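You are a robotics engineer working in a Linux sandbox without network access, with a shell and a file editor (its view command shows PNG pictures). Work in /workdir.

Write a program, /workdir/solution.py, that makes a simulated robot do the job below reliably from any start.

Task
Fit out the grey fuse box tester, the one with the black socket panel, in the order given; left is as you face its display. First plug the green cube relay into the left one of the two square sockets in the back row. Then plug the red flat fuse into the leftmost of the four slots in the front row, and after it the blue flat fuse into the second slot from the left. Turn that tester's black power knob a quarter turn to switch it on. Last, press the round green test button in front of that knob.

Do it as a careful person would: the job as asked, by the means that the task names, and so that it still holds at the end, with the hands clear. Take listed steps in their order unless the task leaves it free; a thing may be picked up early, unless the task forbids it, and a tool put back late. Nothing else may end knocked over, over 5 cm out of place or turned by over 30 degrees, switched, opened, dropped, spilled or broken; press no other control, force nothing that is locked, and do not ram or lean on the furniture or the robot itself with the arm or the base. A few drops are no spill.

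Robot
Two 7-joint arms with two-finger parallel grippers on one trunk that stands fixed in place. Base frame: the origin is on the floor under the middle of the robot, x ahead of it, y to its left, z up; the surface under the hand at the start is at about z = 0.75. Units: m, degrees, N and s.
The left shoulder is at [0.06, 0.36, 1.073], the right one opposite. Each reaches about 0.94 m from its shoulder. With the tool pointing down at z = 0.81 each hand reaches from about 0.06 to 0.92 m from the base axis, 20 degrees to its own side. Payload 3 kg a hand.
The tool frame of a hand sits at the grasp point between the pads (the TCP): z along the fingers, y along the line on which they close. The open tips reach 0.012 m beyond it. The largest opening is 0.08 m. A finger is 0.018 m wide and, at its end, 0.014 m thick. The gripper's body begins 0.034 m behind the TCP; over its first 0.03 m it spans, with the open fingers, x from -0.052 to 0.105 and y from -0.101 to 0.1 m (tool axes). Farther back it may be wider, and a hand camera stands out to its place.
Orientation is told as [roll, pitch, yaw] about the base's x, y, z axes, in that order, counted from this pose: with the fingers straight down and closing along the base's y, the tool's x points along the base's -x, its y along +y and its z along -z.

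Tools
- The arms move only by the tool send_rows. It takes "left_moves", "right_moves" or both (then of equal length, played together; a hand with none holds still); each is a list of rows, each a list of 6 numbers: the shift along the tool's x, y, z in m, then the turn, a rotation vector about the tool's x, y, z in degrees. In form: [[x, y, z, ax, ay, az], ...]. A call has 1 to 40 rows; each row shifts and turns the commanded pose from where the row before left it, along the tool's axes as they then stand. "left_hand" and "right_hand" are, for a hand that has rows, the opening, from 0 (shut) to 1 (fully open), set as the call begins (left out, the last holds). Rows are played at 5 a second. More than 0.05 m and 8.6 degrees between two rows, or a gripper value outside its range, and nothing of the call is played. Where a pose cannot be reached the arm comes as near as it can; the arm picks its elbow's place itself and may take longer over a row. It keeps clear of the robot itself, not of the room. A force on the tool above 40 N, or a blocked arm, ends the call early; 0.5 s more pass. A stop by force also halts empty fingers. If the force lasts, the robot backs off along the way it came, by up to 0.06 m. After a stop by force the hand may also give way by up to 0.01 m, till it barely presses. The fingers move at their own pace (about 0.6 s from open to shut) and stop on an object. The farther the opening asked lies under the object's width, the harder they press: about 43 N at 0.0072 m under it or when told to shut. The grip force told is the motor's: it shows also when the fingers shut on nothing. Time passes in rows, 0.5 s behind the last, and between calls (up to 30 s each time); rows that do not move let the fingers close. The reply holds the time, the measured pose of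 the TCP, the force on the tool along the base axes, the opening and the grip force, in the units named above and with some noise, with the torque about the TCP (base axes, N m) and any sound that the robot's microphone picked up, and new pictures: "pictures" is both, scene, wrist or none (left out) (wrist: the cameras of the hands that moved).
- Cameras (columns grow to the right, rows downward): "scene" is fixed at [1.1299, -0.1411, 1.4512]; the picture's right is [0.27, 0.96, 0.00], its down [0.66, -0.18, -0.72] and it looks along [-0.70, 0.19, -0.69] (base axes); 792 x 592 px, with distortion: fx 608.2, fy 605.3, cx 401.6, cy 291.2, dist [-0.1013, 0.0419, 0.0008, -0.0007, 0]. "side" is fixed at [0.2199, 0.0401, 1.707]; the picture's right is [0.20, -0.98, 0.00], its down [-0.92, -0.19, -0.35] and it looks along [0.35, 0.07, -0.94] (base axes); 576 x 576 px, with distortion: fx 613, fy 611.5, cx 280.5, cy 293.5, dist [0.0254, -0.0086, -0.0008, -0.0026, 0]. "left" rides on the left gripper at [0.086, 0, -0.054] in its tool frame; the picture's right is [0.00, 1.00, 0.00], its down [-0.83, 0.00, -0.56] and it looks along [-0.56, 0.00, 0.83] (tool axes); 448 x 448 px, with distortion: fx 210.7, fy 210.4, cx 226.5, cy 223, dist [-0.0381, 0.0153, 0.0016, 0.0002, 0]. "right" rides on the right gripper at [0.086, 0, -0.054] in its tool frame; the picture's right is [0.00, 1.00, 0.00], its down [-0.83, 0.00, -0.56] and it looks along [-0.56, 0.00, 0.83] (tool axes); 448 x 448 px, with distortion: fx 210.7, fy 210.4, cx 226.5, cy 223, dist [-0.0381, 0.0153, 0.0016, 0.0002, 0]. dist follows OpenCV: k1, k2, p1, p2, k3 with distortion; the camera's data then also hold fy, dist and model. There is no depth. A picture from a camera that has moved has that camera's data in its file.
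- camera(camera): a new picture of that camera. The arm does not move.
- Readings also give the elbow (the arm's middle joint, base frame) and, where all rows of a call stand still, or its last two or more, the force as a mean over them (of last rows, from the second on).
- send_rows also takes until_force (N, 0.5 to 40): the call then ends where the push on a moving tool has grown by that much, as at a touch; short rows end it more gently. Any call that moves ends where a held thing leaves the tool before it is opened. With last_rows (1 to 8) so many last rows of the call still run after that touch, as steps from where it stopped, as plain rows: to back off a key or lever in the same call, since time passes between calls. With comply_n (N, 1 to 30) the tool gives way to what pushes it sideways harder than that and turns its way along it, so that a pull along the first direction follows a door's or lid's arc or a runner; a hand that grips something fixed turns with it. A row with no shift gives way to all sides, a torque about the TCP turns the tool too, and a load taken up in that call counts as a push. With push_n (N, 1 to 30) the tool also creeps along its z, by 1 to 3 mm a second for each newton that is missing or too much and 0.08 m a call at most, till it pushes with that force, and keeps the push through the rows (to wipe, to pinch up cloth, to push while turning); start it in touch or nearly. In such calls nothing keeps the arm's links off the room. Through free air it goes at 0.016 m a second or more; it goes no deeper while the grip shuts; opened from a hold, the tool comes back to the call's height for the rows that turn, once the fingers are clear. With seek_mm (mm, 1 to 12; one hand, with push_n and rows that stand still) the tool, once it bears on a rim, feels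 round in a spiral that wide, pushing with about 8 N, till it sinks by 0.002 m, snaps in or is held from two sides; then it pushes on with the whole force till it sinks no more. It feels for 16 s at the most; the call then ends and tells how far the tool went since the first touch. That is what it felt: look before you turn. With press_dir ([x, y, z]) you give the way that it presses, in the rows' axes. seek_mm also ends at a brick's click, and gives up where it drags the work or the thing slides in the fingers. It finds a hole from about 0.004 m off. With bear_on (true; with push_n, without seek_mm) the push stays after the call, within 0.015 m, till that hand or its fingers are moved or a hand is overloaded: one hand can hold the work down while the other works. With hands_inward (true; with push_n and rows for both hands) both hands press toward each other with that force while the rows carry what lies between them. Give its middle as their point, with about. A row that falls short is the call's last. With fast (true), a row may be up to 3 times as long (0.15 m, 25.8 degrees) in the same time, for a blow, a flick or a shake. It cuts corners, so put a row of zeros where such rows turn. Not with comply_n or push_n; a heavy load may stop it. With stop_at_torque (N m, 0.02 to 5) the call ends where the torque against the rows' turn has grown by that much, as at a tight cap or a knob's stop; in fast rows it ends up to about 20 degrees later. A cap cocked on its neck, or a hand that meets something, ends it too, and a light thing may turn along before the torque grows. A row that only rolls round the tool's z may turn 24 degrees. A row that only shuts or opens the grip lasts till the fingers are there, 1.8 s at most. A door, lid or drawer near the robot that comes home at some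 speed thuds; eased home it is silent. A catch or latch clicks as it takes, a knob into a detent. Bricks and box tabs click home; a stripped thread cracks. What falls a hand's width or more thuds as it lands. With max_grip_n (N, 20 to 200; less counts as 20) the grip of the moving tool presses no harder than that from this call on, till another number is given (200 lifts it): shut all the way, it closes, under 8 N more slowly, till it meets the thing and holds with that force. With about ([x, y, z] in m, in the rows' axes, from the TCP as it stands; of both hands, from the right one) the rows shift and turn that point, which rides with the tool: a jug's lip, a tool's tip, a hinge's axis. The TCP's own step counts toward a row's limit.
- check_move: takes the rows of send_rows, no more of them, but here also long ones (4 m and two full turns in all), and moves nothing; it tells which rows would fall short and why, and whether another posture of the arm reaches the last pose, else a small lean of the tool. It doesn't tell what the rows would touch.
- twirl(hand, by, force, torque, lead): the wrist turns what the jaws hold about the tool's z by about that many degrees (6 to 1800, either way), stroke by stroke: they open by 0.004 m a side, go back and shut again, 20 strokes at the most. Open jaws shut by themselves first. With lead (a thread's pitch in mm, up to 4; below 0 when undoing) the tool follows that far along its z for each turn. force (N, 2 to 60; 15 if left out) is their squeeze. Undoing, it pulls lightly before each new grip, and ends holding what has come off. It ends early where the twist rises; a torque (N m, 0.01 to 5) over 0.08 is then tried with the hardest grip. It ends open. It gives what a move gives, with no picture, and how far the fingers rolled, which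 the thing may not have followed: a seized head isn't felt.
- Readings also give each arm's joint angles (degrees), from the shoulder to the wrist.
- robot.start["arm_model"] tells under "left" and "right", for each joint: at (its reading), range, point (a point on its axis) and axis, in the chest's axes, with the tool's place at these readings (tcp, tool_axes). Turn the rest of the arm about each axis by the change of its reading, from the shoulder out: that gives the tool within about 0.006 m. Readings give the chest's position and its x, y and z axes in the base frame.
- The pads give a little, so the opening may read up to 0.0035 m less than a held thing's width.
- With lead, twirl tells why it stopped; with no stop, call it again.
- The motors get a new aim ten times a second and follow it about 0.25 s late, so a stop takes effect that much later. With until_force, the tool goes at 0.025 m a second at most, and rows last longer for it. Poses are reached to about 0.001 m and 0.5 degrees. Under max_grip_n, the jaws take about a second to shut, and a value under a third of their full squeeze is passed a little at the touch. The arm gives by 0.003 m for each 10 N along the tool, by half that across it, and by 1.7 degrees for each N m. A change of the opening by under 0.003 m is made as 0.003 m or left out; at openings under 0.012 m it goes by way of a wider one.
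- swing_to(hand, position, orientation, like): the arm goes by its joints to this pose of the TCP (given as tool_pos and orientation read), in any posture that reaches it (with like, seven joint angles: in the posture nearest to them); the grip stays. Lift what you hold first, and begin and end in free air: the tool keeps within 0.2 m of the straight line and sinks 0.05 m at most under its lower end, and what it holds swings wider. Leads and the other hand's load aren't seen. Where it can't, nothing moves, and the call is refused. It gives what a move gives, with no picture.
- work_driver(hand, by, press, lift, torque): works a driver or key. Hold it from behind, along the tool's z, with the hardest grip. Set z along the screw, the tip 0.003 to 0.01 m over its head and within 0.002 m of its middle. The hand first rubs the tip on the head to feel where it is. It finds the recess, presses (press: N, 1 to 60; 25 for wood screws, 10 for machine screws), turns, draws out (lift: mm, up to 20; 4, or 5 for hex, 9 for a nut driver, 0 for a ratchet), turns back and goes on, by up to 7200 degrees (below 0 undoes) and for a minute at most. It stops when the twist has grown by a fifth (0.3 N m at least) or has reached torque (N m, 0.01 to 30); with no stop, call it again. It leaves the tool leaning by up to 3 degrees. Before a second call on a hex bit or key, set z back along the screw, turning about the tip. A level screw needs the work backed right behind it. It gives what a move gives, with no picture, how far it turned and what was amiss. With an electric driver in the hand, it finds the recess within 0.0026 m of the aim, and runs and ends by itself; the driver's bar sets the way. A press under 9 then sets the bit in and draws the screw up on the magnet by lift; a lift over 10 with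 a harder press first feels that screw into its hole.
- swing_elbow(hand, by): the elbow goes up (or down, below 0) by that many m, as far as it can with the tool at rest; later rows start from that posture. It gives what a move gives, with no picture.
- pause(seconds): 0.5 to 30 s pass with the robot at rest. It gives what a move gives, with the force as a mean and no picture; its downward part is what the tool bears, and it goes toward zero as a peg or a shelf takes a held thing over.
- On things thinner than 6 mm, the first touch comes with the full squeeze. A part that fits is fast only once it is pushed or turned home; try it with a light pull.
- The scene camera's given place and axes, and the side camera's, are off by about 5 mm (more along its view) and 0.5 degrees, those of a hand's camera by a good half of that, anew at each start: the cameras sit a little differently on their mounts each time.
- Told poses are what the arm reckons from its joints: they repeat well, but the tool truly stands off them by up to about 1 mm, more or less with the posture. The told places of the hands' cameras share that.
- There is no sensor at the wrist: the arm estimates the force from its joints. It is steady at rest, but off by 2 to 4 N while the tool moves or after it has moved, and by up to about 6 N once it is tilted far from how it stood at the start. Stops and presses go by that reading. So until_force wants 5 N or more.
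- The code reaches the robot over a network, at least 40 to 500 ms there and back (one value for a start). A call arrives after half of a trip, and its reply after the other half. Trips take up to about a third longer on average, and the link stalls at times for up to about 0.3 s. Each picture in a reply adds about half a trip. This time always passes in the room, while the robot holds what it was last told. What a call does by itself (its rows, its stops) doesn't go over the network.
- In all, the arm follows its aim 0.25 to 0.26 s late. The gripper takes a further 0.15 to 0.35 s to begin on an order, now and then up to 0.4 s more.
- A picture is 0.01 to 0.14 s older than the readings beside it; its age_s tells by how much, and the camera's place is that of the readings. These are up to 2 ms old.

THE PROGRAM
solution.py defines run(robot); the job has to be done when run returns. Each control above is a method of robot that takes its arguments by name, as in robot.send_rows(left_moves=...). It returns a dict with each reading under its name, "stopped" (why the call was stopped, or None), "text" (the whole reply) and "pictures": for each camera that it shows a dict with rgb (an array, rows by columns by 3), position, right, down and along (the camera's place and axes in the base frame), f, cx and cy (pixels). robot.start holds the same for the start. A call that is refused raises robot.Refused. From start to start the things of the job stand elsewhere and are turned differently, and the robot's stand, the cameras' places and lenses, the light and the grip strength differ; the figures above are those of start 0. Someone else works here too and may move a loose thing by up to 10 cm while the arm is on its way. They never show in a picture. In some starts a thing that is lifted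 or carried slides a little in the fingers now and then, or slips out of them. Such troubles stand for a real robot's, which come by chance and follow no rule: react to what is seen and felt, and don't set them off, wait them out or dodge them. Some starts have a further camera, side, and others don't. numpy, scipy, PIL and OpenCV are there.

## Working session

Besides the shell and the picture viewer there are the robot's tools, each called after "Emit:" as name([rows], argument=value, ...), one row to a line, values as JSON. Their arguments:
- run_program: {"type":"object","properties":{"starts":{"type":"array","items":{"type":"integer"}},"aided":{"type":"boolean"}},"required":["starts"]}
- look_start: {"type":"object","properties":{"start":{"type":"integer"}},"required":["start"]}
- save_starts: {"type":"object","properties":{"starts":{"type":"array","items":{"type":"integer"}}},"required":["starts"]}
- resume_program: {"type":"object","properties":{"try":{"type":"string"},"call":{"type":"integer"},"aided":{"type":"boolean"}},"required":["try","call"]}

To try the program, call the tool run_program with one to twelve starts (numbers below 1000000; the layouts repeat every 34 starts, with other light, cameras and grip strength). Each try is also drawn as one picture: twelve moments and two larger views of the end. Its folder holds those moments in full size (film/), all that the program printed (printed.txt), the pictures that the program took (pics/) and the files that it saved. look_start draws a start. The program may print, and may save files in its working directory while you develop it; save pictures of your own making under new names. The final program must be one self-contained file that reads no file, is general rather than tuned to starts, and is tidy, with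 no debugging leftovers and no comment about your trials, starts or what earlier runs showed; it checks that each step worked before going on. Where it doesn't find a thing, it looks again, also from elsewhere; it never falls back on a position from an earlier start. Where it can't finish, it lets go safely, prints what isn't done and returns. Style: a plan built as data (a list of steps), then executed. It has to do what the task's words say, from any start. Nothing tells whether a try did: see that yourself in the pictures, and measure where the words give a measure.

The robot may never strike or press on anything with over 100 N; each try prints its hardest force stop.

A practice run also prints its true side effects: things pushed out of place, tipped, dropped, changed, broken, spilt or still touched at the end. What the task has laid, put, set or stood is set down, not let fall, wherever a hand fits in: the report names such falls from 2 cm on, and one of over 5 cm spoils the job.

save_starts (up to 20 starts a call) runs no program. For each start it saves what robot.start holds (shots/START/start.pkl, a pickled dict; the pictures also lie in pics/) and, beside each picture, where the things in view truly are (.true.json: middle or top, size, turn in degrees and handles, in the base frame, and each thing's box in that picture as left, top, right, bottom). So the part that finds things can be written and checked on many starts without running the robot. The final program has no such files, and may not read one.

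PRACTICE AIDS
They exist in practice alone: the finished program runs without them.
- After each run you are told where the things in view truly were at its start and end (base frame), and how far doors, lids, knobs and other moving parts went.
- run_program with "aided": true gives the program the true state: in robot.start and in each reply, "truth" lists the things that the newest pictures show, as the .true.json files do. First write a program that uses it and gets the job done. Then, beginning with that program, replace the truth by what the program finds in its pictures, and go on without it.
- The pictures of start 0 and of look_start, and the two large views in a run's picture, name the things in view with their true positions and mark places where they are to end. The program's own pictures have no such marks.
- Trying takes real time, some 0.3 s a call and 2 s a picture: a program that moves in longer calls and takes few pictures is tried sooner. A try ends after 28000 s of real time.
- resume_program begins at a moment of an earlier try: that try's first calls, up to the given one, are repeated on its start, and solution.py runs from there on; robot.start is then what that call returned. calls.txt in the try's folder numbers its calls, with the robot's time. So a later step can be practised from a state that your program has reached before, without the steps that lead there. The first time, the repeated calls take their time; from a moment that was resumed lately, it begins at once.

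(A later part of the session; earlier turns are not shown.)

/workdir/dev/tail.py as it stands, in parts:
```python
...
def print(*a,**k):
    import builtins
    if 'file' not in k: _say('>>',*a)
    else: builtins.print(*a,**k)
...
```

Emit:
run_program(starts=[13,14,15,16,18,19,20,22,23,24], aided=true)

```text
start 13: the program ran to its end; ended at 250 s after 185 calls; force stops 0; side effects: none; picture: runs/020_start13/film.png
truly, at the start (base frame, m): cube relay middle [0.474, 0.194, 0.768], turned -74.0 degrees; fuse box tester horn relay socket top [0.772, 0.11, 0.79], turned -90.0 degrees; flat-pin fuse middle [0.5, 0.083, 0.754], turned -180.0 degrees; fuse box tester ten-amp slot top [0.695, 0.138, 0.79], turned -90.0 degrees; flat-pin fuse middle [0.5, -0.037, 0.754], turned -180.0 degrees; fuse box tester fifteen-amp slot top [0.695, 0.083, 0.79], turned -90.0 degrees; fuse box tester power switch middle [0.79, -0.115, 0.793], turned to 0.0 degrees (shut 0.0, open 90.0); fuse box tester test button middle [0.695, -0.115, 0.786], slid to -0.0 (shut 0.0, open 0.005); wire bundle middle [0.67, -0.38, 0.758], turned 179.0 degrees; wire bundle middle [0.67, -0.43, 0.758], turned -179.0 degrees; flat-pin fuse middle [0.755, -0.298, 0.754], turned -103.0 degrees; flat-pin fuse middle [0.755, -0.236, 0.754], turned -74.0 degrees; wire bundle middle [0.67, -0.48, 0.758], turned -179.0 degrees; flat-pin fuse middle [0.804, -0.288, 0.754], turned -76.0 degrees; flat-pin fuse middle [0.805, -0.251, 0.754], turned -106.0 degrees; cube relay middle [0.901, -0.3, 0.768], turned -174.0 degrees
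truly, at the end (base frame, m): cube relay middle [0.772, 0.11, 0.808], turned -90.0 degrees; fuse box tester horn relay socket top [0.772, 0.11, 0.79], turned -90.0 degrees; flat-pin fuse middle [0.694, 0.138, 0.807], turned -90.0 degrees; fuse box tester ten-amp slot top [0.695, 0.138, 0.79], turned -90.0 degrees; flat-pin fuse middle [0.694, 0.083, 0.807], turned -90.0 degrees; fuse box tester fifteen-amp slot top [0.695, 0.083, 0.79], turned -90.0 degrees; fuse box tester power switch middle [0.79, -0.115, 0.793], turned to 90.0 degrees (shut 0.0, open 90.0); fuse box tester test button middle [0.695, -0.115, 0.786], slid to -0.0 (shut 0.0, open 0.005); taping machine winding ring middle [0.56, -0.651, 0.834], turned to -0.0 degrees (shut 0.0, open 360.0); taping machine hood middle [0.561, -0.701, 0.873], turned to -0.0 degrees (shut 0.0, open 85.0); taping machine carriage middle [0.616, -0.651, 0.825], slid to 0.0 (shut 0.0, open 0.098); wire bundle middle [0.67, -0.48, 0.758], turned -179.0 degrees; wire bundle middle [0.67, -0.43, 0.758], turned -179.0 degrees; continuity tester test button middle [0.695, 0.585, 0.791], slid to -0.0 (shut 0.0, open 0.005); wire bundle middle [0.67, -0.38, 0.758], turned 179.0 degrees
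truly, parts that move: fuse box tester power switch turns from 0 (shut) to 90 (open) degrees: 0 at the start, 0 to 90 on the way, 90 at the end; fuse box tester test button slides from 0 (shut) to 5 (open) mm: -0 at the start, -0 to 5 on the way, -0 at the end; taping machine winding ring turns from 0 (shut) to 360 (open) degrees: -0 at the start, -0 to -0 on the way, -0 at the end; taping machine hood turns from 0 (shut) to 85 (open) degrees: -0 at the start, -0 to -0 on the way, -0 at the end; taping machine carriage slides from 0 (shut) to 98 (open) mm: 0 at the start, 0 to 0 on the way, 0 at the end; fuse box tester fifteen-amp contact slides from 0 (shut) to 2 (open) mm: -0 at the start, -0 to 2 on the way, 2 at the end; fuse box tester twenty-amp contact slides from 0 (shut) to 2 (open) mm: -0 at the start, -0 to -0 on the way, -0 at the end; fuse box tester ten-amp contact slides from 0 (shut) to 2 (open) mm: -0 at the start, -0 to 2 on the way, 2 at the end

start 14: the program ran to its end; ended at 409 s after 296 calls; force stops 0; side effects: none; picture: runs/020_start14/film.png
truly, at the start (base frame, m): cube relay middle [0.62, 0.304, 0.768], turned 151.0 degrees; fuse box tester horn relay socket top [0.722, 0.06, 0.79], turned -90.0 degrees; flat-pin fuse middle [0.45, 0.033, 0.754], turned -180.0 degrees; fuse box tester ten-amp slot top [0.645, 0.088, 0.79], turned -90.0 degrees; flat-pin fuse middle [0.45, -0.087, 0.754], turned -180.0 degrees; fuse box tester fifteen-amp slot top [0.645, 0.033, 0.79], turned -90.0 degrees; fuse box tester power switch middle [0.74, -0.165, 0.793], turned to 0.0 degrees (shut 0.0, open 90.0); fuse box tester test button middle [0.645, -0.165, 0.786], slid to -0.0 (shut 0.0, open 0.005); fuse box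 tester ten-amp contact middle [0.645, 0.088, 0.791], slid to -0.0 (shut 0.0, open 0.002); flat-pin fuse middle [0.705, -0.286, 0.754], turned -74.0 degrees; flat-pin fuse middle [0.705, -0.348, 0.754], turned -103.0 degrees; wire bundle middle [0.62, -0.43, 0.758], turned 179.0 degrees; fuse box tester thirty-amp contact middle [0.645, -0.077, 0.791], slid to -0.0 (shut 0.0, open 0.002); flat-pin fuse middle [0.755, -0.301, 0.754], turned -106.0 degrees; flat-pin fuse middle [0.754, -0.338, 0.754], turned -76.0 degrees; fuse box tester fifteen-amp contact middle [0.645, 0.033, 0.791], slid to -0.0 (shut 0.0, open 0.002)
truly, at the end (base frame, m): cube relay middle [0.722, 0.059, 0.808], turned 180.0 degrees; fuse box tester horn relay socket top [0.722, 0.06, 0.79], turned -90.0 degrees; flat-pin fuse middle [0.643, 0.088, 0.807], turned -90.0 degrees; fuse box tester ten-amp slot top [0.645, 0.088, 0.79], turned -90.0 degrees; flat-pin fuse middle [0.647, 0.032, 0.807], turned 90.0 degrees; fuse box tester fifteen-amp slot top [0.645, 0.033, 0.79], turned -90.0 degrees; fuse box tester power switch middle [0.74, -0.165, 0.793], turned to 90.0 degrees (shut 0.0, open 90.0); fuse box tester test button middle [0.645, -0.165, 0.786], slid to -0.0 (shut 0.0, open 0.005); taping machine winding ring middle [0.51, -0.701, 0.834], turned to -0.0 degrees (shut 0.0, open 360.0); taping machine hood middle [0.511, -0.751, 0.873], turned to -0.0 degrees (shut 0.0, open 85.0); continuity tester test button middle [0.645, 0.535, 0.791], slid to -0.0 (shut 0.0, open 0.005); taping machine carriage middle [0.566, -0.701, 0.825], slid to 0.0 (shut 0.0, open 0.098); wire bundle middle [0.62, -0.48, 0.758], turned -179.0 degrees; wire bundle middle [0.62, -0.43, 0.758], turned 179.0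 degrees; wire bundle middle [0.62, -0.53, 0.758], turned -179.0 degrees; continuity tester probe clamp middle [0.702, 0.715, 0.885], turned to 80.0 degrees (shut 0.0, open 80.0)
truly, parts that move: fuse box tester power switch turns from 0 (shut) to 90 (open) degrees: 0 at the start, 0 to 90 on the way, 90 at the end; fuse box tester test button slides from 0 (shut) to 5 (open) mm: -0 at the start, -0 to 5 on the way, -0 at the end; fuse box tester ten-amp contact slides from 0 (shut) to 2 (open) mm: -0 at the start, -0 to 2 on the way, 2 at the end; fuse box tester thirty-amp contact slides from 0 (shut) to 2 (open) mm: -0 at the start, -0 to -0 on the way, -0 at the end; fuse box tester fifteen-amp contact slides from 0 (shut) to 2 (open) mm: -0 at the start, -0 to 2 on the way, 2 at the end; taping machine winding ring turns from 0 (shut) to 360 (open) degrees: -0 at the start, -0 to -0 on the way, -0 at the end; taping machine hood turns from 0 (shut) to 85 (open) degrees: -0 at the start, -0 to -0 on the way, -0 at the end; taping machine carriage slides from 0 (shut) to 98 (open) mm: 0 at the start, 0 to 0 on the way, 0 at the end

start 15: the program ran to its end; ended at 291 s after 206 calls; force stops 0; side effects: none; picture: runs/020_start15/film.png
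truly, at the start (base frame, m): cube relay middle [0.416, 0.153, 0.768], turned -110.0 degrees; fuse box tester horn relay socket top [0.722, 0.06, 0.79], turned -90.0 degrees; flat-pin fuse middle [0.45, 0.033, 0.754], turned -180.0 degrees; fuse box tester ten-amp slot top [0.645, 0.088, 0.79], turned -90.0 degrees; flat-pin fuse middle [0.45, -0.087, 0.754], turned -180.0 degrees; fuse box tester fifteen-amp slot top [0.645, 0.033, 0.79], turned -90.0 degrees; fuse box tester power switch middle [0.74, -0.165, 0.793], turned to 0.0 degrees (shut 0.0, open 90.0); fuse box tester test button middle [0.645, -0.165, 0.786], slid to -0.0 (shut 0.0, open 0.005); wire bundle middle [0.62, -0.43, 0.758], turned 179.0 degrees; flat-pin fuse middle [0.705, -0.348, 0.754], turned -103.0 degrees; flat-pin fuse middle [0.705, -0.286, 0.754], turned -74.0 degrees; wire bundle middle [0.62, -0.48, 0.758], turned -179.0 degrees; flat-pin fuse middle [0.754, -0.338, 0.754], turned -76.0 degrees; flat-pin fuse middle [0.755, -0.301, 0.754], turned -106.0 degrees; wire bundle middle [0.62, -0.53, 0.758], turned -179.0 degrees; cube relay middle [0.851, -0.291, 0.768], turned -179.0 degrees
truly, at the end (base frame, m): cube relay middle [0.722, 0.06, 0.808], turned -90.0 degrees; fuse box tester horn relay socket top [0.722, 0.06, 0.79], turned -90.0 degrees; flat-pin fuse middle [0.643, 0.088, 0.807], turned -90.0 degrees; fuse box tester ten-amp slot top [0.645, 0.088, 0.79], turned -90.0 degrees; flat-pin fuse middle [0.643, 0.034, 0.807], turned -90.0 degrees; fuse box tester fifteen-amp slot top [0.645, 0.033, 0.79], turned -90.0 degrees; fuse box tester power switch middle [0.74, -0.165, 0.793], turned to 90.0 degrees (shut 0.0, open 90.0); fuse box tester test button middle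 [0.645, -0.165, 0.786], slid to -0.0 (shut 0.0, open 0.005); taping machine winding ring middle [0.51, -0.701, 0.834], turned to -0.0 degrees (shut 0.0, open 360.0); taping machine hood middle [0.511, -0.751, 0.873], turned to -0.0 degrees (shut 0.0, open 85.0); continuity tester test button middle [0.645, 0.535, 0.791], slid to -0.0 (shut 0.0, open 0.005); taping machine carriage middle [0.566, -0.701, 0.825], slid to 0.0 (shut 0.0, open 0.098); wire bundle middle [0.62, -0.48, 0.758], turned -179.0 degrees; wire bundle middle [0.62, -0.43, 0.758], turned 179.0 degrees; wire bundle middle [0.62, -0.53, 0.758], turned -179.0 degrees; continuity tester probe clamp middle [0.702, 0.715, 0.885], turned to 80.0 degrees (shut 0.0, open 80.0)
truly, parts that move: fuse box tester power switch turns from 0 (shut) to 90 (open) degrees: 0 at the start, 0 to 90 on the way, 90 at the end; fuse box tester test button slides from 0 (shut) to 5 (open) mm: -0 at the start, -0 to 5 on the way, -0 at the end; taping machine hood turns from 0 (shut) to 85 (open) degrees: -0 at the start, -0 to -0 on the way, -0 at the end; continuity tester test button slides from 0 (shut) to 5 (open) mm: -0 at the start, -0 to -0 on the way, -0 at the end; fuse box tester fifteen-amp contact slides from 0 (shut) to 2 (open) mm: -0 at the start, -0 to 2 on the way, 2 at the end; fuse box tester twenty-amp contact slides from 0 (shut) to 2 (open) mm: -0 at the start, -0 to -0 on the way, -0 at the end; fuse box tester ten-amp contact slides from 0 (shut) to 2 (open) mm: -0 at the start, -0 to 2 on the way, 2 at the end; fuse box tester thirty-amp contact slides from 0 (shut) to 2 (open) mm: -0 at the start, -0 to -0 on the way, -0 at the end

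start 16: the program ran to its end; ended at 256 s after 187 calls; force stops 0; side effects: none; picture: runs/020_start16/film.png
truly, at the start (base frame, m): cube relay middle [0.745, 0.237, 0.768], turned -70.0 degrees; fuse box tester horn relay socket top [0.772, 0.11, 0.79], turned -90.0 degrees; flat-pin fuse middle [0.5, 0.083, 0.754], turned -180.0 degrees; fuse box tester ten-amp slot top [0.695, 0.138, 0.79], turned -90.0 degrees; flat-pin fuse middle [0.5, -0.037, 0.754], turned -180.0 degrees; fuse box tester fifteen-amp slot top [0.695, 0.083, 0.79], turned -90.0 degrees; fuse box tester power switch middle [0.79, -0.115, 0.793], turned to 0.0 degrees (shut 0.0, open 90.0); fuse box tester test button middle [0.695, -0.115, 0.786], slid to -0.0 (shut 0.0, open 0.005); fuse box tester ten-amp contact middle [0.695, 0.138, 0.791], slid to -0.0 (shut 0.0, open 0.002); fuse box tester fifteen-amp contact middle [0.695, 0.083, 0.791], slid to -0.0 (shut 0.0, open 0.002); fuse box tester twenty-amp contact middle [0.695, 0.028, 0.791], slid to -0.0 (shut 0.0, open 0.002); wire bundle middle [0.67, -0.38, 0.758], turned 179.0 degrees; wire bundle middle [0.67, -0.43, 0.758], turned -179.0 degrees; fuse box tester thirty-amp contact middle [0.695, -0.027, 0.791], slid to -0.0 (shut 0.0, open 0.002); flat-pin fuse middle [0.755, -0.236, 0.754], turned -74.0 degrees
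truly, at the end (base frame, m): cube relay middle [0.773, 0.11, 0.808], turned -89.0 degrees; fuse box tester horn relay socket top [0.772, 0.11, 0.79], turned -90.0 degrees; flat-pin fuse middle [0.694, 0.139, 0.807], turned -90.0 degrees; fuse box tester ten-amp slot top [0.695, 0.138, 0.79], turned -90.0 degrees; flat-pin fuse middle [0.697, 0.083, 0.807], turned -90.0 degrees; fuse box tester fifteen-amp slot top [0.695, 0.083, 0.79], turned -90.0 degrees; fuse box tester power switch middle [0.79, -0.115, 0.793], turned to 90.0 degrees (shut 0.0, open 90.0); fuse box tester test button middle [0.695, -0.115, 0.786], slid to -0.0 (shut 0.0, open 0.005); taping machine winding ring middle [0.56, -0.651, 0.834], turned to -0.0 degrees (shut 0.0, open 360.0); taping machine hood middle [0.561, -0.701, 0.873], turned to -0.0 degrees (shut 0.0, open 85.0); taping machine carriage middle [0.616, -0.651, 0.825], slid to 0.0 (shut 0.0, open 0.098); wire bundle middle [0.67, -0.48, 0.758], turned -179.0 degrees; wire bundle middle [0.67, -0.43, 0.758], turned -179.0 degrees; continuity tester test button middle [0.695, 0.585, 0.791], slid to -0.0 (shut 0.0, open 0.005); wire bundle middle [0.67, -0.38, 0.758], turned 179.0 degrees
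truly, parts that move: fuse box tester power switch turns from 0 (shut) to 90 (open) degrees: 0 at the start, 0 to 90 on the way, 90 at the end; fuse box tester test button slides from 0 (shut) to 5 (open) mm: -0 at the start, -0 to 5 on the way, -0 at the end; fuse box tester ten-amp contact slides from 0 (shut) to 2 (open) mm: -0 at the start, -0 to 2 on the way, 2 at the end; fuse box tester fifteen-amp contact slides from 0 (shut) to 2 (open) mm: -0 at the start, -0 to 2 on the way, 2 at the end; fuse box tester twenty-amp contact slides from 0 (shut) to 2 (open) mm: -0 at the start, -0 to -0 on the way, -0 at the end; fuse box tester thirty-amp contact slides from 0 (shut) to 2 (open) mm: -0 at the start, -0 to -0 on the way, -0 at the end; taping machine winding ring turns from 0 (shut) to 360 (open) degrees: -0 at the start, -0 to -0 on the way, -0 at the end; taping machine hood turns from 0 (shut) to 85 (open) degrees: -0 at the start, -0 to -0 on the way, -0 at the end

start 18: the program ran to its end; ended at 316 s after 213 calls; force stops 0; side effects: none; picture: runs/020_start18/film.png
truly, at the start (base frame, m): cube relay middle [0.704, 0.248, 0.768], turned 33.0 degrees; fuse box tester horn relay socket top [0.772, 0.11, 0.79], turned -90.0 degrees; flat-pin fuse middle [0.5, 0.083, 0.754], turned 180.0 degrees; fuse box tester ten-amp slot top [0.695, 0.138, 0.79], turned -90.0 degrees; flat-pin fuse middle [0.5, -0.037, 0.754], turned 180.0 degrees; fuse box tester fifteen-amp slot top [0.695, 0.083, 0.79], turned -90.0 degrees; fuse box tester power switch middle [0.79, -0.115, 0.793], turned to 0.0 degrees (shut 0.0, open 90.0); fuse box tester test button middle [0.695, -0.115, 0.786], slid to -0.0 (shut 0.0, open 0.005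); fuse box tester ten-amp contact middle [0.695, 0.138, 0.791], slid to -0.0 (shut 0.0, open 0.002); fuse box tester fifteen-amp contact middle [0.695, 0.083, 0.791], slid to -0.0 (shut 0.0, open 0.002); fuse box tester twenty-amp contact middle [0.695, 0.028, 0.791], slid to -0.0 (shut 0.0, open 0.002); fuse box tester thirty-amp contact middle [0.695, -0.027, 0.791], slid to -0.0 (shut 0.0, open 0.002); wire bundle middle [0.67, -0.38, 0.758], turned 179.0 degrees; flat-pin fuse middle [0.755, -0.236, 0.754], turned -74.0 degrees; flat-pin fuse middle [0.754, -0.298, 0.754], turned -104.0 degrees
truly, at the end (base frame, m): cube relay middle [0.772, 0.108, 0.808], turned 0.0 degrees; fuse box tester horn relay socket top [0.772, 0.11, 0.79], turned -90.0 degrees; flat-pin fuse middle [0.695, 0.138, 0.807], turned -90.0 degrees; fuse box tester ten-amp slot top [0.695, 0.138, 0.79], turned -90.0 degrees; flat-pin fuse middle [0.693, 0.084, 0.807], turned -90.0 degrees; fuse box tester fifteen-amp slot top [0.695, 0.083, 0.79], turned -90.0 degrees; fuse box tester power switch middle [0.79, -0.115, 0.793], turned to 90.0 degrees (shut 0.0, open 90.0); fuse box tester test button middle [0.695, -0.115, 0.786], slid to -0.0 (shut 0.0, open 0.005); taping machine winding ring middle [0.56, -0.651, 0.834], turned to -0.0 degrees (shut 0.0, open 360.0); taping machine hood middle [0.561, -0.701, 0.873], turned to -0.0 degrees (shut 0.0, open 85.0); taping machine carriage middle [0.616, -0.651, 0.825], slid to 0.0 (shut 0.0, open 0.098); wire bundle middle [0.67, -0.48, 0.758], turned -179.0 degrees; wire bundle middle [0.67, -0.43, 0.758], turned -179.0 degrees; continuity tester test button middle [0.695, 0.585, 0.791], slid to -0.0 (shut 0.0, open 0.005); wire bundle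 middle [0.67, -0.38, 0.758], turned 179.0 degrees
truly, parts that move: fuse box tester power switch turns from 0 (shut) to 90 (open) degrees: 0 at the start, 0 to 90 on the way, 90 at the end; fuse box tester test button slides from 0 (shut) to 5 (open) mm: -0 at the start, -0 to 5 on the way, -0 at the end; fuse box tester ten-amp contact slides from 0 (shut) to 2 (open) mm: -0 at the start, -0 to 2 on the way, 2 at the end; fuse box tester fifteen-amp contact slides from 0 (shut) to 2 (open) mm: -0 at the start, -0 to 2 on the way, 2 at the end; fuse box tester twenty-amp contact slides from 0 (shut) to 2 (open) mm: -0 at the start, -0 to -0 on the way, -0 at the end; fuse box tester thirty-amp contact slides from 0 (shut) to 2 (open) mm: -0 at the start, -0 to -0 on the way, -0 at the end; taping machine hood turns from 0 (shut) to 85 (open) degrees: -0 at the start, -0 to -0 on the way, -0 at the end; taping machine carriage slides from 0 (shut) to 98 (open) mm: 0 at the start, 0 to 0 on the way, 0 at the end

start 19: the program ran to its end; ended at 257 s after 183 calls; force stops 0; side effects: none; picture: runs/020_start19/film.png
truly, at the start (base frame, m): cube relay middle [0.367, 0.179, 0.768], turned -156.0 degrees; fuse box tester horn relay socket top [0.722, 0.06, 0.79], turned -90.0 degrees; flat-pin fuse middle [0.45, 0.033, 0.754], turned -180.0 degrees; fuse box tester ten-amp slot top [0.645, 0.088, 0.79], turned -90.0 degrees; flat-pin fuse middle [0.45, -0.087, 0.754], turned -180.0 degrees; fuse box tester fifteen-amp slot top [0.645, 0.033, 0.79], turned -90.0 degrees; fuse box tester power switch middle [0.74, -0.165, 0.793], turned to 0.0 degrees (shut 0.0, open 90.0); fuse box tester test button middle [0.645, -0.165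, 0.786], slid to -0.0 (shut 0.0, open 0.005); flat-pin fuse middle [0.705, -0.286, 0.754], turned -74.0 degrees; flat-pin fuse middle [0.705, -0.348, 0.754], turned -103.0 degrees; flat-pin fuse middle [0.755, -0.301, 0.754], turned -106.0 degrees; flat-pin fuse middle [0.754, -0.338, 0.754], turned -76.0 degrees; wire bundle middle [0.62, -0.43, 0.758], turned 179.0 degrees; cube relay middle [0.851, -0.291, 0.768], turned -179.0 degrees; wire bundle middle [0.62, -0.48, 0.758], turned -179.0 degrees; cube relay middle [0.851, -0.35, 0.768], turned -174.0 degrees
truly, at the end (base frame, m): cube relay middle [0.721, 0.06, 0.808], turned 180.0 degrees; fuse box tester horn relay socket top [0.722, 0.06, 0.79], turned -90.0 degrees; flat-pin fuse middle [0.643, 0.088, 0.807], turned -90.0 degrees; fuse box tester ten-amp slot top [0.645, 0.088, 0.79], turned -90.0 degrees; flat-pin fuse middle [0.643, 0.034, 0.807], turned -90.0 degrees; fuse box tester fifteen-amp slot top [0.645, 0.033, 0.79], turned -90.0 degrees; fuse box tester power switch middle [0.74, -0.165, 0.793], turned to 90.0 degrees (shut 0.0, open 90.0); fuse box tester test button middle [0.645, -0.165, 0.786], slid to -0.0 (shut 0.0, open 0.005); taping machine winding ring middle [0.51, -0.701, 0.834], turned to -0.0 degrees (shut 0.0, open 360.0); taping machine hood middle [0.511, -0.751, 0.873], turned to -0.0 degrees (shut 0.0, open 85.0); continuity tester test button middle [0.645, 0.535, 0.791], slid to -0.0 (shut 0.0, open 0.005); taping machine carriage middle [0.566, -0.701, 0.825], slid to 0.0 (shut 0.0, open 0.098); wire bundle middle [0.62, -0.48, 0.758], turned -179.0 degrees; wire bundle middle [0.62, -0.43, 0.758], turned 179.0 degrees; wire bundle middle [0.62, -0.53, 0.758], turned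 -179.0 degrees; continuity tester probe clamp middle [0.702, 0.715, 0.885], turned to 80.0 degrees (shut 0.0, open 80.0)
truly, parts that move: fuse box tester power switch turns from 0 (shut) to 90 (open) degrees: 0 at the start, 0 to 90 on the way, 90 at the end; fuse box tester test button slides from 0 (shut) to 5 (open) mm: -0 at the start, -0 to 5 on the way, -0 at the end; fuse box tester fifteen-amp contact slides from 0 (shut) to 2 (open) mm: -0 at the start, -0 to 2 on the way, 2 at the end; fuse box tester twenty-amp contact slides from 0 (shut) to 2 (open) mm: -0 at the start, -0 to -0 on the way, -0 at the end; fuse box tester ten-amp contact slides from 0 (shut) to 2 (open) mm: -0 at the start, -0 to 2 on the way, 2 at the end; fuse box tester thirty-amp contact slides from 0 (shut) to 2 (open) mm: -0 at the start, -0 to -0 on the way, -0 at the end; continuity tester test button slides from 0 (shut) to 5 (open) mm: -0 at the start, -0 to -0 on the way, -0 at the end; continuity tester probe clamp turns from 0 (shut) to 80 (open) degrees: 80 at the start, 80 to 80 on the way, 80 at the end

start 20: the program ran to its end; ended at 240 s after 179 calls; force stops 0; side effects: none; picture: runs/020_start20/film.png
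truly, at the start (base frame, m): cube relay middle [0.358, 0.226, 0.768], turned 54.0 degrees; fuse box tester horn relay socket top [0.672, 0.11, 0.79], turned -90.0 degrees; flat-pin fuse middle [0.4, 0.083, 0.754], turned 180.0 degrees; fuse box tester ten-amp slot top [0.595, 0.138, 0.79], turned -90.0 degrees; flat-pin fuse middle [0.4, -0.037, 0.754], turned 180.0 degrees; fuse box tester fifteen-amp slot top [0.595, 0.083, 0.79], turned -90.0 degrees; fuse box tester power switch middle [0.69, -0.115, 0.793], turned to 0.0 degrees (shut 0.0, open 90.0); fuse box tester test button middle [0.595, -0.115, 0.786], slid to -0.0 (shut 0.0, open 0.005); flat-pin fuse middle [0.655, -0.236, 0.754], turned -74.0 degrees; flat-pin fuse middle [0.705, -0.252, 0.754], turned -106.0 degrees; flat-pin fuse middle [0.654, -0.298, 0.754], turned -104.0 degrees; flat-pin fuse middle [0.704, -0.288, 0.754], turned -76.0 degrees; cube relay middle [0.8, -0.241, 0.768], turned -179.0 degrees; fuse box tester thirty-amp contact middle [0.595, -0.027, 0.791], slid to -0.0 (shut 0.0, open 0.002); cube relay middle [0.801, -0.3, 0.768], turned -174.0 degrees; wire bundle middle [0.57, -0.38, 0.758], turned 179.0 degrees
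truly, at the end (base frame, m): cube relay middle [0.672, 0.109, 0.808], turned 0.0 degrees; fuse box tester horn relay socket top [0.672, 0.11, 0.79], turned -90.0 degrees; flat-pin fuse middle [0.595, 0.139, 0.807], turned -90.0 degrees; fuse box tester ten-amp slot top [0.595, 0.138, 0.79], turned -90.0 degrees; flat-pin fuse middle [0.595, 0.083, 0.807], turned -90.0 degrees; fuse box tester fifteen-amp slot top [0.595, 0.083, 0.79], turned -90.0 degrees; fuse box tester power switch middle [0.69, -0.115, 0.793], turned to 90.0 degrees (shut 0.0, open 90.0); fuse box tester test button middle [0.595, -0.115, 0.786], slid to -0.0 (shut 0.0, open 0.005); taping machine winding ring middle [0.46, -0.651, 0.834], turned to -0.0 degrees (shut 0.0, open 360.0); taping machine hood middle [0.461, -0.701, 0.873], turned to -0.0 degrees (shut 0.0, open 85.0); taping machine carriage middle [0.516, -0.651, 0.825], slid to 0.0 (shut 0.0, open 0.098); wire bundle middle [0.57, -0.48, 0.758], turned -179.0 degrees; continuity tester test button middle [0.595, 0.585, 0.791], slid to -0.0 (shut 0.0, open 0.005); wire bundle middle [0.57, -0.43, 0.758], turned -179.0 degrees; wire bundle middle [0.57, -0.38, 0.758], turned 179.0 degrees; continuity tester probe clamp middle [0.652, 0.765, 0.885], turned to 80.0 degrees (shut 0.0, open 80.0)
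truly, parts that move: fuse box tester power switch turns from 0 (shut) to 90 (open) degrees: 0 at the start, 0 to 90 on the way, 90 at the end; fuse box tester test button slides from 0 (shut) to 5 (open) mm: -0 at the start, -0 to 5 on the way, -0 at the end; fuse box tester thirty-amp contact slides from 0 (shut) to 2 (open) mm: -0 at the start, -0 to -0 on the way, -0 at the end; taping machine hood turns from 0 (shut) to 85 (open) degrees: -0 at the start, -0 to -0 on the way, -0 at the end; fuse box tester twenty-amp contact slides from 0 (shut) to 2 (open) mm: -0 at the start, -0 to -0 on the way, -0 at the end; fuse box tester fifteen-amp contact slides from 0 (shut) to 2 (open) mm: -0 at the start, -0 to 2 on the way, 2 at the end; fuse box tester ten-amp contact slides from 0 (shut) to 2 (open) mm: -0 at the start, -0 to 2 on the way, 2 at the end; continuity tester test button slides from 0 (shut) to 5 (open) mm: -0 at the start, -0 to -0 on the way, -0 at the end

start 22: the program ran to its end; ended at 277 s after 208 calls; force stops 0; side effects: none; picture: runs/020_start22/film.png
truly, at the start (base frame, m): cube relay middle [0.449, 0.198, 0.768], turned -29.0 degrees; fuse box tester horn relay socket top [0.722, 0.06, 0.79], turned -90.0 degrees; flat-pin fuse middle [0.45, 0.033, 0.754], turned -180.0 degrees; fuse box tester ten-amp slot top [0.645, 0.088, 0.79], turned -90.0 degrees; flat-pin fuse middle [0.45, -0.087, 0.754], turned -180.0 degrees; fuse box tester fifteen-amp slot top [0.645, 0.033, 0.79], turned -90.0 degrees; fuse box tester power switch middle [0.74, -0.165, 0.793], turned to 0.0 degrees (shut 0.0, open 90.0); fuse box tester test button middle [0.645, -0.165, 0.786], slid to -0.0 (shut 0.0, open 0.005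); wire bundle middle [0.62, -0.43, 0.758], turned 179.0 degrees; wire bundle middle [0.62, -0.48, 0.758], turned -179.0 degrees; flat-pin fuse middle [0.705, -0.348, 0.754], turned -103.0 degrees; flat-pin fuse middle [0.705, -0.286, 0.754], turned -74.0 degrees; wire bundle middle [0.62, -0.53, 0.758], turned -179.0 degrees; flat-pin fuse middle [0.754, -0.338, 0.754], turned -76.0 degrees; flat-pin fuse middle [0.755, -0.301, 0.754], turned -106.0 degrees; cube relay middle [0.851, -0.35, 0.768], turned -174.0 degrees
truly, at the end (base frame, m): cube relay middle [0.722, 0.06, 0.808], turned 1.0 degrees; fuse box tester horn relay socket top [0.722, 0.06, 0.79], turned -90.0 degrees; flat-pin fuse middle [0.647, 0.088, 0.807], turned -90.0 degrees; fuse box tester ten-amp slot top [0.645, 0.088, 0.79], turned -90.0 degrees; flat-pin fuse middle [0.643, 0.034, 0.807], turned -90.0 degrees; fuse box tester fifteen-amp slot top [0.645, 0.033, 0.79], turned -90.0 degrees; fuse box tester power switch middle [0.74, -0.165, 0.793], turned to 90.0 degrees (shut 0.0, open 90.0); fuse box tester test button middle [0.645, -0.165, 0.786], slid to -0.0 (shut 0.0, open 0.005); taping machine winding ring middle [0.51, -0.701, 0.834], turned to -0.0 degrees (shut 0.0, open 360.0); taping machine hood middle [0.511, -0.751, 0.873], turned to -0.0 degrees (shut 0.0, open 85.0); continuity tester test button middle [0.645, 0.535, 0.791], slid to -0.0 (shut 0.0, open 0.005); taping machine carriage middle [0.566, -0.701, 0.825], slid to 0.0 (shut 0.0, open 0.098); wire bundle middle [0.62, -0.48, 0.758], turned -179.0 degrees; wire bundle middle [0.62, -0.43, 0.758], turned 179.0 degrees; wire bundle middle [0.62, -0.53, 0.758], turned -179.0 degrees; continuity tester probe clamp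 middle [0.702, 0.715, 0.885], turned to 80.0 degrees (shut 0.0, open 80.0)
truly, parts that move: fuse box tester power switch turns from 0 (shut) to 90 (open) degrees: 0 at the start, 0 to 90 on the way, 90 at the end; fuse box tester test button slides from 0 (shut) to 5 (open) mm: -0 at the start, -0 to 5 on the way, -0 at the end; taping machine hood turns from 0 (shut) to 85 (open) degrees: -0 at the start, -0 to -0 on the way, -0 at the end; taping machine carriage slides from 0 (shut) to 98 (open) mm: 0 at the start, 0 to 0 on the way, 0 at the end; continuity tester test button slides from 0 (shut) to 5 (open) mm: -0 at the start, -0 to -0 on the way, -0 at the end; continuity tester power switch turns from 0 (shut) to 90 (open) degrees: 0 at the start, 0 to 0 on the way, 0 at the end; fuse box tester fifteen-amp contact slides from 0 (shut) to 2 (open) mm: -0 at the start, -0 to 2 on the way, 2 at the end; fuse box tester twenty-amp contact slides from 0 (shut) to 2 (open) mm: -0 at the start, -0 to -0 on the way, -0 at the end

start 23: the program ran to its end; ended at 458 s after 254 calls; force stops 0; side effects: none; picture: runs/020_start23/film.png
truly, at the start (base frame, m): cube relay middle [0.397, 0.178, 0.768], turned 146.0 degrees; fuse box tester horn relay socket top [0.672, 0.01, 0.79], turned -90.0 degrees; flat-pin fuse middle [0.4, -0.017, 0.754], turned -180.0 degrees; fuse box tester ten-amp slot top [0.595, 0.038, 0.79], turned -90.0 degrees; flat-pin fuse middle [0.4, -0.137, 0.754], turned -180.0 degrees; fuse box tester fifteen-amp slot top [0.595, -0.017, 0.79], turned -90.0 degrees; fuse box tester power switch middle [0.69, -0.215, 0.793], turned to 0.0 degrees (shut 0.0, open 90.0); fuse box tester test button middle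 [0.595, -0.215, 0.786], slid to -0.0 (shut 0.0, open 0.005); fuse box tester ten-amp contact middle [0.595, 0.038, 0.791], slid to -0.0 (shut 0.0, open 0.002); fuse box tester fifteen-amp contact middle [0.595, -0.017, 0.791], slid to -0.0 (shut 0.0, open 0.002); fuse box tester twenty-amp contact middle [0.595, -0.072, 0.791], slid to -0.0 (shut 0.0, open 0.002); fuse box tester thirty-amp contact middle [0.595, -0.127, 0.791], slid to -0.0 (shut 0.0, open 0.002); wire bundle middle [0.57, -0.48, 0.758], turned 179.0 degrees; flat-pin fuse middle [0.655, -0.336, 0.754], turned -74.0 degrees; jumper harness middle [0.85, 0.2, 0.757], turned 179.0 degrees; flat-pin fuse middle [0.655, -0.398, 0.754], turned -103.0 degrees
truly, at the end (base frame, m): cube relay middle [0.672, 0.01, 0.808], turned 90.0 degrees; fuse box tester horn relay socket top [0.672, 0.01, 0.79], turned -90.0 degrees; flat-pin fuse middle [0.597, 0.038, 0.807], turned -90.0 degrees; fuse box tester ten-amp slot top [0.595, 0.038, 0.79], turned -90.0 degrees; flat-pin fuse middle [0.596, -0.018, 0.807], turned 89.0 degrees; fuse box tester fifteen-amp slot top [0.595, -0.017, 0.79], turned -90.0 degrees; fuse box tester power switch middle [0.69, -0.215, 0.793], turned to 90.0 degrees (shut 0.0, open 90.0); fuse box tester test button middle [0.595, -0.215, 0.786], slid to -0.0 (shut 0.0, open 0.005); continuity tester test button middle [0.595, 0.485, 0.791], slid to -0.0 (shut 0.0, open 0.005); continuity tester probe clamp middle [0.652, 0.665, 0.885], turned to 80.0 degrees (shut 0.0, open 80.0); wire bundle middle [0.57, -0.48, 0.758], turned 179.0 degrees; wire bundle middle [0.57, -0.53, 0.758], turned -179.0 degrees; wire bundle middle [0.57, -0.58, 0.758], turned -179.0 degrees; continuity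 tester power switch middle [0.69, 0.485, 0.798], turned to 0.0 degrees (shut 0.0, open 90.0); taping machine winding ring middle [0.46, -0.751, 0.834], turned to -0.0 degrees (shut 0.0, open 360.0); taping machine carriage middle [0.516, -0.751, 0.825], slid to 0.0 (shut 0.0, open 0.098)
truly, parts that move: fuse box tester power switch turns from 0 (shut) to 90 (open) degrees: 0 at the start, 0 to 90 on the way, 90 at the end; fuse box tester test button slides from 0 (shut) to 5 (open) mm: -0 at the start, -0 to 5 on the way, -0 at the end; fuse box tester ten-amp contact slides from 0 (shut) to 2 (open) mm: -0 at the start, -0 to 2 on the way, 2 at the end; fuse box tester fifteen-amp contact slides from 0 (shut) to 2 (open) mm: -0 at the start, -0 to 2 on the way, 2 at the end; fuse box tester twenty-amp contact slides from 0 (shut) to 2 (open) mm: -0 at the start, -0 to -0 on the way, -0 at the end; fuse box tester thirty-amp contact slides from 0 (shut) to 2 (open) mm: -0 at the start, -0 to -0 on the way, -0 at the end; taping machine carriage slides from 0 (shut) to 98 (open) mm: 0 at the start, 0 to 0 on the way, 0 at the end; continuity tester test button slides from 0 (shut) to 5 (open) mm: -0 at the start, -0 to -0 on the way, -0 at the end

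start 24: the program ran to its end; ended at 351 s after 231 calls; force stops 0; side effects: none; picture: runs/020_start24/film.png
truly, at the start (base frame, m): cube relay middle [0.61, 0.137, 0.768], turned -86.0 degrees; fuse box tester horn relay socket top [0.772, 0.01, 0.79], turned -90.0 degrees; flat-pin fuse middle [0.5, -0.017, 0.754], turned 180.0 degrees; fuse box tester ten-amp slot top [0.695, 0.038, 0.79], turned -90.0 degrees; flat-pin fuse middle [0.5, -0.137, 0.754], turned 180.0 degrees; fuse box tester fifteen-amp slot top [0.695, -0.017, 0.79], turned -90.0 degrees; fuse box tester power switch middle [0.79, -0.215, 0.793], turned to 0.0 degrees (shut 0.0, open 90.0); fuse box tester test button middle [0.695, -0.215, 0.786], slid to -0.0 (shut 0.0, open 0.005); flat-pin fuse middle [0.755, -0.336, 0.754], turned -74.0 degrees; wire bundle middle [0.67, -0.48, 0.758], turned 179.0 degrees; flat-pin fuse middle [0.754, -0.398, 0.754], turned -104.0 degrees
truly, at the end (base frame, m): cube relay middle [0.772, 0.008, 0.808], turned -90.0 degrees; fuse box tester horn relay socket top [0.772, 0.01, 0.79], turned -90.0 degrees; flat-pin fuse middle [0.693, 0.038, 0.807], turned 90.0 degrees; fuse box tester ten-amp slot top [0.695, 0.038, 0.79], turned -90.0 degrees; flat-pin fuse middle [0.697, -0.017, 0.807], turned -90.0 degrees; fuse box tester fifteen-amp slot top [0.695, -0.017, 0.79], turned -90.0 degrees; fuse box tester power switch middle [0.79, -0.215, 0.793], turned to 90.0 degrees (shut 0.0, open 90.0); fuse box tester test button middle [0.695, -0.215, 0.786], slid to -0.0 (shut 0.0, open 0.005); continuity tester test button middle [0.695, 0.485, 0.791], slid to -0.0 (shut 0.0, open 0.005); taping machine winding ring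 middle [0.56, -0.751, 0.834], turned to -0.0 degrees (shut 0.0, open 360.0); wire bundle middle [0.67, -0.48, 0.758], turned 179.0 degrees; wire bundle middle [0.67, -0.53, 0.758], turned -179.0 degrees; taping machine hood middle [0.561, -0.801, 0.873], turned to -0.0 degrees (shut 0.0, open 85.0); continuity tester probe clamp middle [0.752, 0.665, 0.885], turned to 80.0 degrees (shut 0.0, open 80.0); wire bundle middle [0.67, -0.58, 0.758], turned -179.0 degrees; taping machine carriage middle [0.616, -0.751, 0.825], slid to 0.0 (shut 0.0, open 0.098)
truly, parts that move: fuse box tester power switch turns from 0 (shut) to 90 (open) degrees: 0 at the start, 0 to 90 on the way, 90 at the end; fuse box tester test button slides from 0 (shut) to 5 (open) mm: -0 at the start, -0 to 5 on the way, -0 at the end; taping machine hood turns from 0 (shut) to 85 (open) degrees: -0 at the start, -0 to -0 on the way, -0 at the end; fuse box tester fifteen-amp contact slides from 0 (shut) to 2 (open) mm: -0 at the start, -0 to 2 on the way, 2 at the end; fuse box tester twenty-amp contact slides from 0 (shut) to 2 (open) mm: -0 at the start, -0 to -0 on the way, -0 at the end; fuse box tester ten-amp contact slides from 0 (shut) to 2 (open) mm: -0 at the start, -0 to 2 on the way, 2 at the end; fuse box tester thirty-amp contact slides from 0 (shut) to 2 (open) mm: -0 at the start, -0 to -0 on the way, -0 at the end; continuity tester test button slides from 0 (shut) to 5 (open) mm: -0 at the start, -0 to -0 on the way, -0 at the end
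```

```bash
cd /workdir; for s in 13 14 15 16 18 19 20 22 23 24; do echo "== $s"; grep -E '>>|limit|load slid|offer|None|rough|False, .err' runs/020_start$s/out.txt | grep -v -E 'done:|display' | awk '!/load slid/ || /[2-9]\.[0-9],? .*now|[2-9]\.[0-9]\] now/' | grep -v -E 'offer short -?0\.' | cut -c1-170; done
```

```text
== 13
== 14
>> plug in the blue fuse: the right hand was stopped: stopped in row 13 (right hand): the held thing left the tool; the commanded pose is now the measured one
>> plug in the blue fuse: the right hand was stopped: stopped in row 18 (right hand): the held thing left the tool; the commanded pose is now the measured one
#184 examine blue fuse [0.557, -0.014, 0.761] ('[0.5723, -0.0464, 0.7619] z-axis [0.0, -0.0, -1.0] y-yaw 59.9', False, 'err [0.3, -0.4, 0.9] yaw -120.0 tilt 180')
#185 choose [(0, [0.0, 0.0]), (0, [0.0, 0.0])] [6.1, -3.5, -5.3] 35.6 False False rough
>> plug in the blue fuse: the right hand was stopped: stopped in row 31 (right hand): the held thing left the tool; the commanded pose is now the measured one
== 15
>> plug in the red fuse: the right hand was stopped: stopped in row 9 (right hand): the held thing left the tool; the commanded pose is now the measured one
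== 16
#41 load slid [-0.2, 0.7, -8.0] now err [-1.1, 0.5, 0.5] yaw -90.0 tilt 1
== 18
>> plug in the red fuse: the right hand was stopped: stopped in row 5 (right hand): the held thing left the tool; the commanded pose is now the measured one
#156 offer short 11.3
== 19
== 20
== 22
>> plug in the green relay: the green relay is no longer where it was
#112 offer short 3.9
#115 offer short 3.9
#118 offer short 4.1
#121 offer short 3.8
== 23
>> plug in the blue fuse: the right hand was stopped: stopped in row 21 (right hand): the held thing left the tool; the commanded pose is now the measured one
#138 examine blue fuse [0.529, -0.062, 0.76] ('[0.5146, -0.1282, 0.7549] z-axis [1.0, -0.0, 0.0] y-yaw 89.8', False, 'err [-0.4, 0.8, 0.9] yaw 88.0 tilt 90')
>> plug in the blue fuse: the right hand was stopped: stopped in row 7 (right hand): the held thing left the tool; the commanded pose is now the measured one
#161 examine blue fuse [0.474, -0.132, 0.76] ('[0.4836, -0.1301, 0.7549] z-axis [0.89, -0.46, -0.0] y-yaw 62.9', False, 'err [0.3, 0.6, 0.9] yaw 64.0 tilt 90')
== 24
>> plug in the red fuse: the right hand was stopped: stopped in row 13 (right hand): the held thing left the tool; the commanded pose is now the measured one
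```

```bash
cd /workdir; python3 - <<'EOF'
import pickle,glob,numpy as np
for run in sorted(glob.glob('runs/0[12][09]_start*')):
    try: L=pickle.load(open(run+'/log.pkl','rb'))
    except: continue
    last={}
    S=None
    for n,k,r in L:
        for t in r.get('truth') or []:
            if 'horn' in t['name']: S=np.array(t['top'])
    for n,k,r in L:
        for t in r.get('truth') or []:
            if t['name'] in('flat-pin fuse','cube relay') and t['centre'][2]>0.8:
                d=np.array(t['centre'])-S
                for nm,p in (('relay',(0,0)),('red',(-.077,.028)),('blue',(-.077,-.027))):
                    if np.linalg.norm(d[:2]-p)<0.006: last[nm]=(np.round((d-(*p,0))*1000,1).tolist(),t['tilt'])
    print(run[5:],last)
print(t)
EOF
grep -v 'fit \[' runs/020_start22/out.txt | cut -c1-170 | sed -n 18,40p
```

```text
#95 choose [(-90, [-0.0, 50.0]), (0, [0.0, -40.0])] [-10.9, -0.0, 8.0] 45.0 True True square
   #104 t125 r [0.4496, 0.0186, 0.7649] [-3.2, -3.0, 1.1] 0.045 stopped in row 7 (right hand): touch 
#106 picked gap 0.028 held [-3.7, 0.0, 12.8] err [-0.1, -0.2, -0.2] yaw 180.0 tilt 90
#109 tester_in [0.1, 0.3, 0.1, 0.0, 0.0, 0.0]
#109 load slid [0.0, -0.0, -0.0] now err [-0.6, 0.1, -0.1] yaw -90.0 tilt 0
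   #112 t140 r [0.6341, 0.0885, 0.8244] [-0.9, 2.2, 2.2] 0.028 stopped in row 11 (right hand): touch 
#112 offer short 3.9
   #115 t144 r [0.6345, 0.0888, 0.8244] [-0.4, 1.2, 1.3] 0.028 stopped in row 12 (right hand): touch 
#115 offer short 3.9
   #118 t149 r [0.6345, 0.0871, 0.8246] [-1.4, 0.6, 1.4] 0.028 stopped in row 12 (right hand): touch 
#118 offer short 4.1
   #121 t153 r [0.6341, 0.0884, 0.8243] [-3.0, 2.1, 1.5] 0.028 stopped in row 12 (right hand): touch 
#121 offer short 3.8
#121 let go: vs seat [0.6, 0.8, 4.0] err [0.2, -0.5, 3.9] yaw -90.0 tilt 1
#131 examine red fuse [0.645, 0.088, 0.817] seated
>> done: plug in the red fuse
#139 examine blue fuse [0.444, -0.09, 0.755] ('[0.45, -0.0939, 0.7544] z-axis [-0.0, -1.0, -0.0] y-yaw -0.3', True, 'err [0.1, -0.9, 0.4] yaw -180.0 tilt 90')
#140 choose [(-90, [-0.0, 50.0]), (0, [0.0, -40.0])] [-10.9, 0.0, 8.0] 45.0 True True square
   #149 t192 r [0.45, -0.1009, 0.7646] [-3.4, -2.5, 1.2] 0.0445 stopped in row 8 (right hand): touch 
#151 picked gap 0.028 held [-3.6, -0.0, 13.4] err [-0.2, 0.1, -0.6] yaw -180.0 tilt 90
#154 tester_in [0.2, 0.2, 0.0, 0.0, 0.0, 0.1]
#154 load slid [-0.0, -0.0, 0.5] now err [-0.2, -0.5, -0.2] yaw -90.0 tilt 0
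   #157 t207 r [0.6335, 0.0332, 0.8208] [-1.7, 1.4, 2.4] 0.028 stopped in row 12 (right hand): touch Traceback (most recent call last):
  File "<stdin>", line 7, in <module>
ValueError: not enough values to unpack (expected 3, got 2)
```

```bash
cd /workdir; python3 - <<'EOF'
import pickle,glob,numpy as np
for run in sorted(glob.glob('runs/019_start*')+glob.glob('runs/020_start*')):
    try: L=pickle.load(open(run+'/log.pkl','rb'))
    except: continue
    L=[e[:3] for e in L]
    last={}
    S=None
    for n,k,r in L:
        for t in r.get('truth') or []:
            if 'horn' in t['name']: S=np.array(t['top'])
    for n,k,r in L:
        for t in r.get('truth') or []:
            if t['name'] in('flat-pin fuse','cube relay') and t['centre'][2]>0.8:
                d=np.array(t['centre'])-S
                for nm,p in (('relay',(0,0)),('red',(-.077,.028)),('blue',(-.077,-.027))):
                    if np.linalg.norm(d[:2]-p)<0.006: last[nm]=(np.round((d-(*p,0))*1000,1).tolist(),t['tilt'])
    print(run[5:],last)
print(t)
EOF
python3 -c "
import pickle
L=pickle.load(open('/workdir/runs/020_start13/log.pkl','rb'));print(type(L),len(L),[len(e) for e in L[:5]])"; ls runs | tail -22
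```

```text
019_start1 {'relay': ([1.0, 0.0, 18.0], 0), 'red': ([-2.0, -0.0, 17.0], 5), 'blue': ([-2.0, -1.0, 17.0], 2)}
019_start11 {'relay': ([0.0, 0.0, 18.0], 0), 'red': ([2.0, -0.0, 17.0], 4), 'blue': ([-2.0, -0.0, 17.0], 7)}
019_start2 {'relay': ([0.0, 0.0, 18.0], 0), 'red': ([1.0, 0.0, 17.0], 0), 'blue': ([2.0, 0.0, 17.0], 5)}
019_start4 {'relay': ([1.0, -1.0, 18.0], 0), 'red': ([2.0, -0.0, 17.0], 9), 'blue': ([-2.0, 0.0, 17.0], 7)}
019_start6 {'relay': ([0.0, 0.0, 18.0], 0), 'red': ([2.0, 1.0, 17.0], 13), 'blue': ([2.0, -2.0, 17.0], 5)}
019_start7 {'relay': ([0.0, 0.0, 18.0], 0), 'red': ([2.0, 1.0, 17.0], 11), 'blue': ([-2.0, 1.0, 17.0], 3)}
019_start8 {'relay': ([1.0, 0.0, 18.0], 0), 'red': ([2.0, -0.0, 17.0], 10), 'blue': ([-2.0, -0.0, 17.0], 4)}
019_start9 {'relay': ([1.0, -1.0, 18.0], 0), 'red': ([1.0, 0.0, 17.0], 0), 'blue': ([2.0, 0.0, 17.0], 2)}
020_start13 {'relay': ([0.0, 0.0, 18.0], 0), 'red': ([-1.0, 0.0, 17.0], 1), 'blue': ([-1.0, 0.0, 17.0], 0)}
020_start14 {'relay': ([0.0, -1.0, 18.0], 0), 'red': ([-2.0, -0.0, 17.0], 13), 'blue': ([2.0, -1.0, 17.0], 9)}
020_start15 {'relay': ([0.0, 0.0, 18.0], 0), 'red': ([-2.0, -0.0, 17.0], 13), 'blue': ([-2.0, 1.0, 17.0], 4)}
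020_start16 {'relay': ([1.0, 0.0, 18.0], 0), 'red': ([-1.0, 1.0, 17.0], 0), 'blue': ([2.0, 0.0, 17.0], 6)}
020_start18 {'relay': ([0.0, -2.0, 18.0], 0), 'red': ([-0.0, 0.0, 17.0], 0), 'blue': ([-2.0, 1.0, 17.0], 13)}
020_start19 {'relay': ([-1.0, 0.0, 18.0], 0), 'red': ([-2.0, -0.0, 17.0], 7), 'blue': ([-2.0, 1.0, 17.0], 8)}
020_start20 {'relay': ([0.0, -1.0, 18.0], 0), 'red': ([-0.0, 1.0, 17.0], 0), 'blue': ([-0.0, 0.0, 17.0], 0)}
020_start22 {'relay': ([0.0, 0.0, 18.0], 0), 'red': ([2.0, -0.0, 17.0], 7), 'blue': ([-2.0, 1.0, 17.0], 4)}
020_start23 {'relay': ([0.0, 0.0, 18.0], 0), 'red': ([2.0, -0.0, 17.0], 7), 'blue': ([1.0, -1.0, 17.0], 0)}
020_start24 {'relay': ([0.0, -2.0, 18.0], 0), 'red': ([-2.0, -0.0, 17.0], 4), 'blue': ([2.0, -0.0, 17.0], 13)}
{'name': 'wire bundle', 'centre': [0.67, -0.58, 0.758], 'size': [0.2, 0.016, 0.016], 'yaw': -179.0, 'tilt': 0, 'foot_top_z': [0.75, 0.766]}
<class 'list'> 186 [3, 3, 3, 3, 3]
018_start25
018_start3
018_start5
018_start7
019_start1
019_start11
019_start2
019_start4
019_start6
019_start7
019_start8
019_start9
020_start13
020_start14
020_start15
020_start16
020_start18
020_start19
020_start20
020_start22
020_start23
020_start24
```

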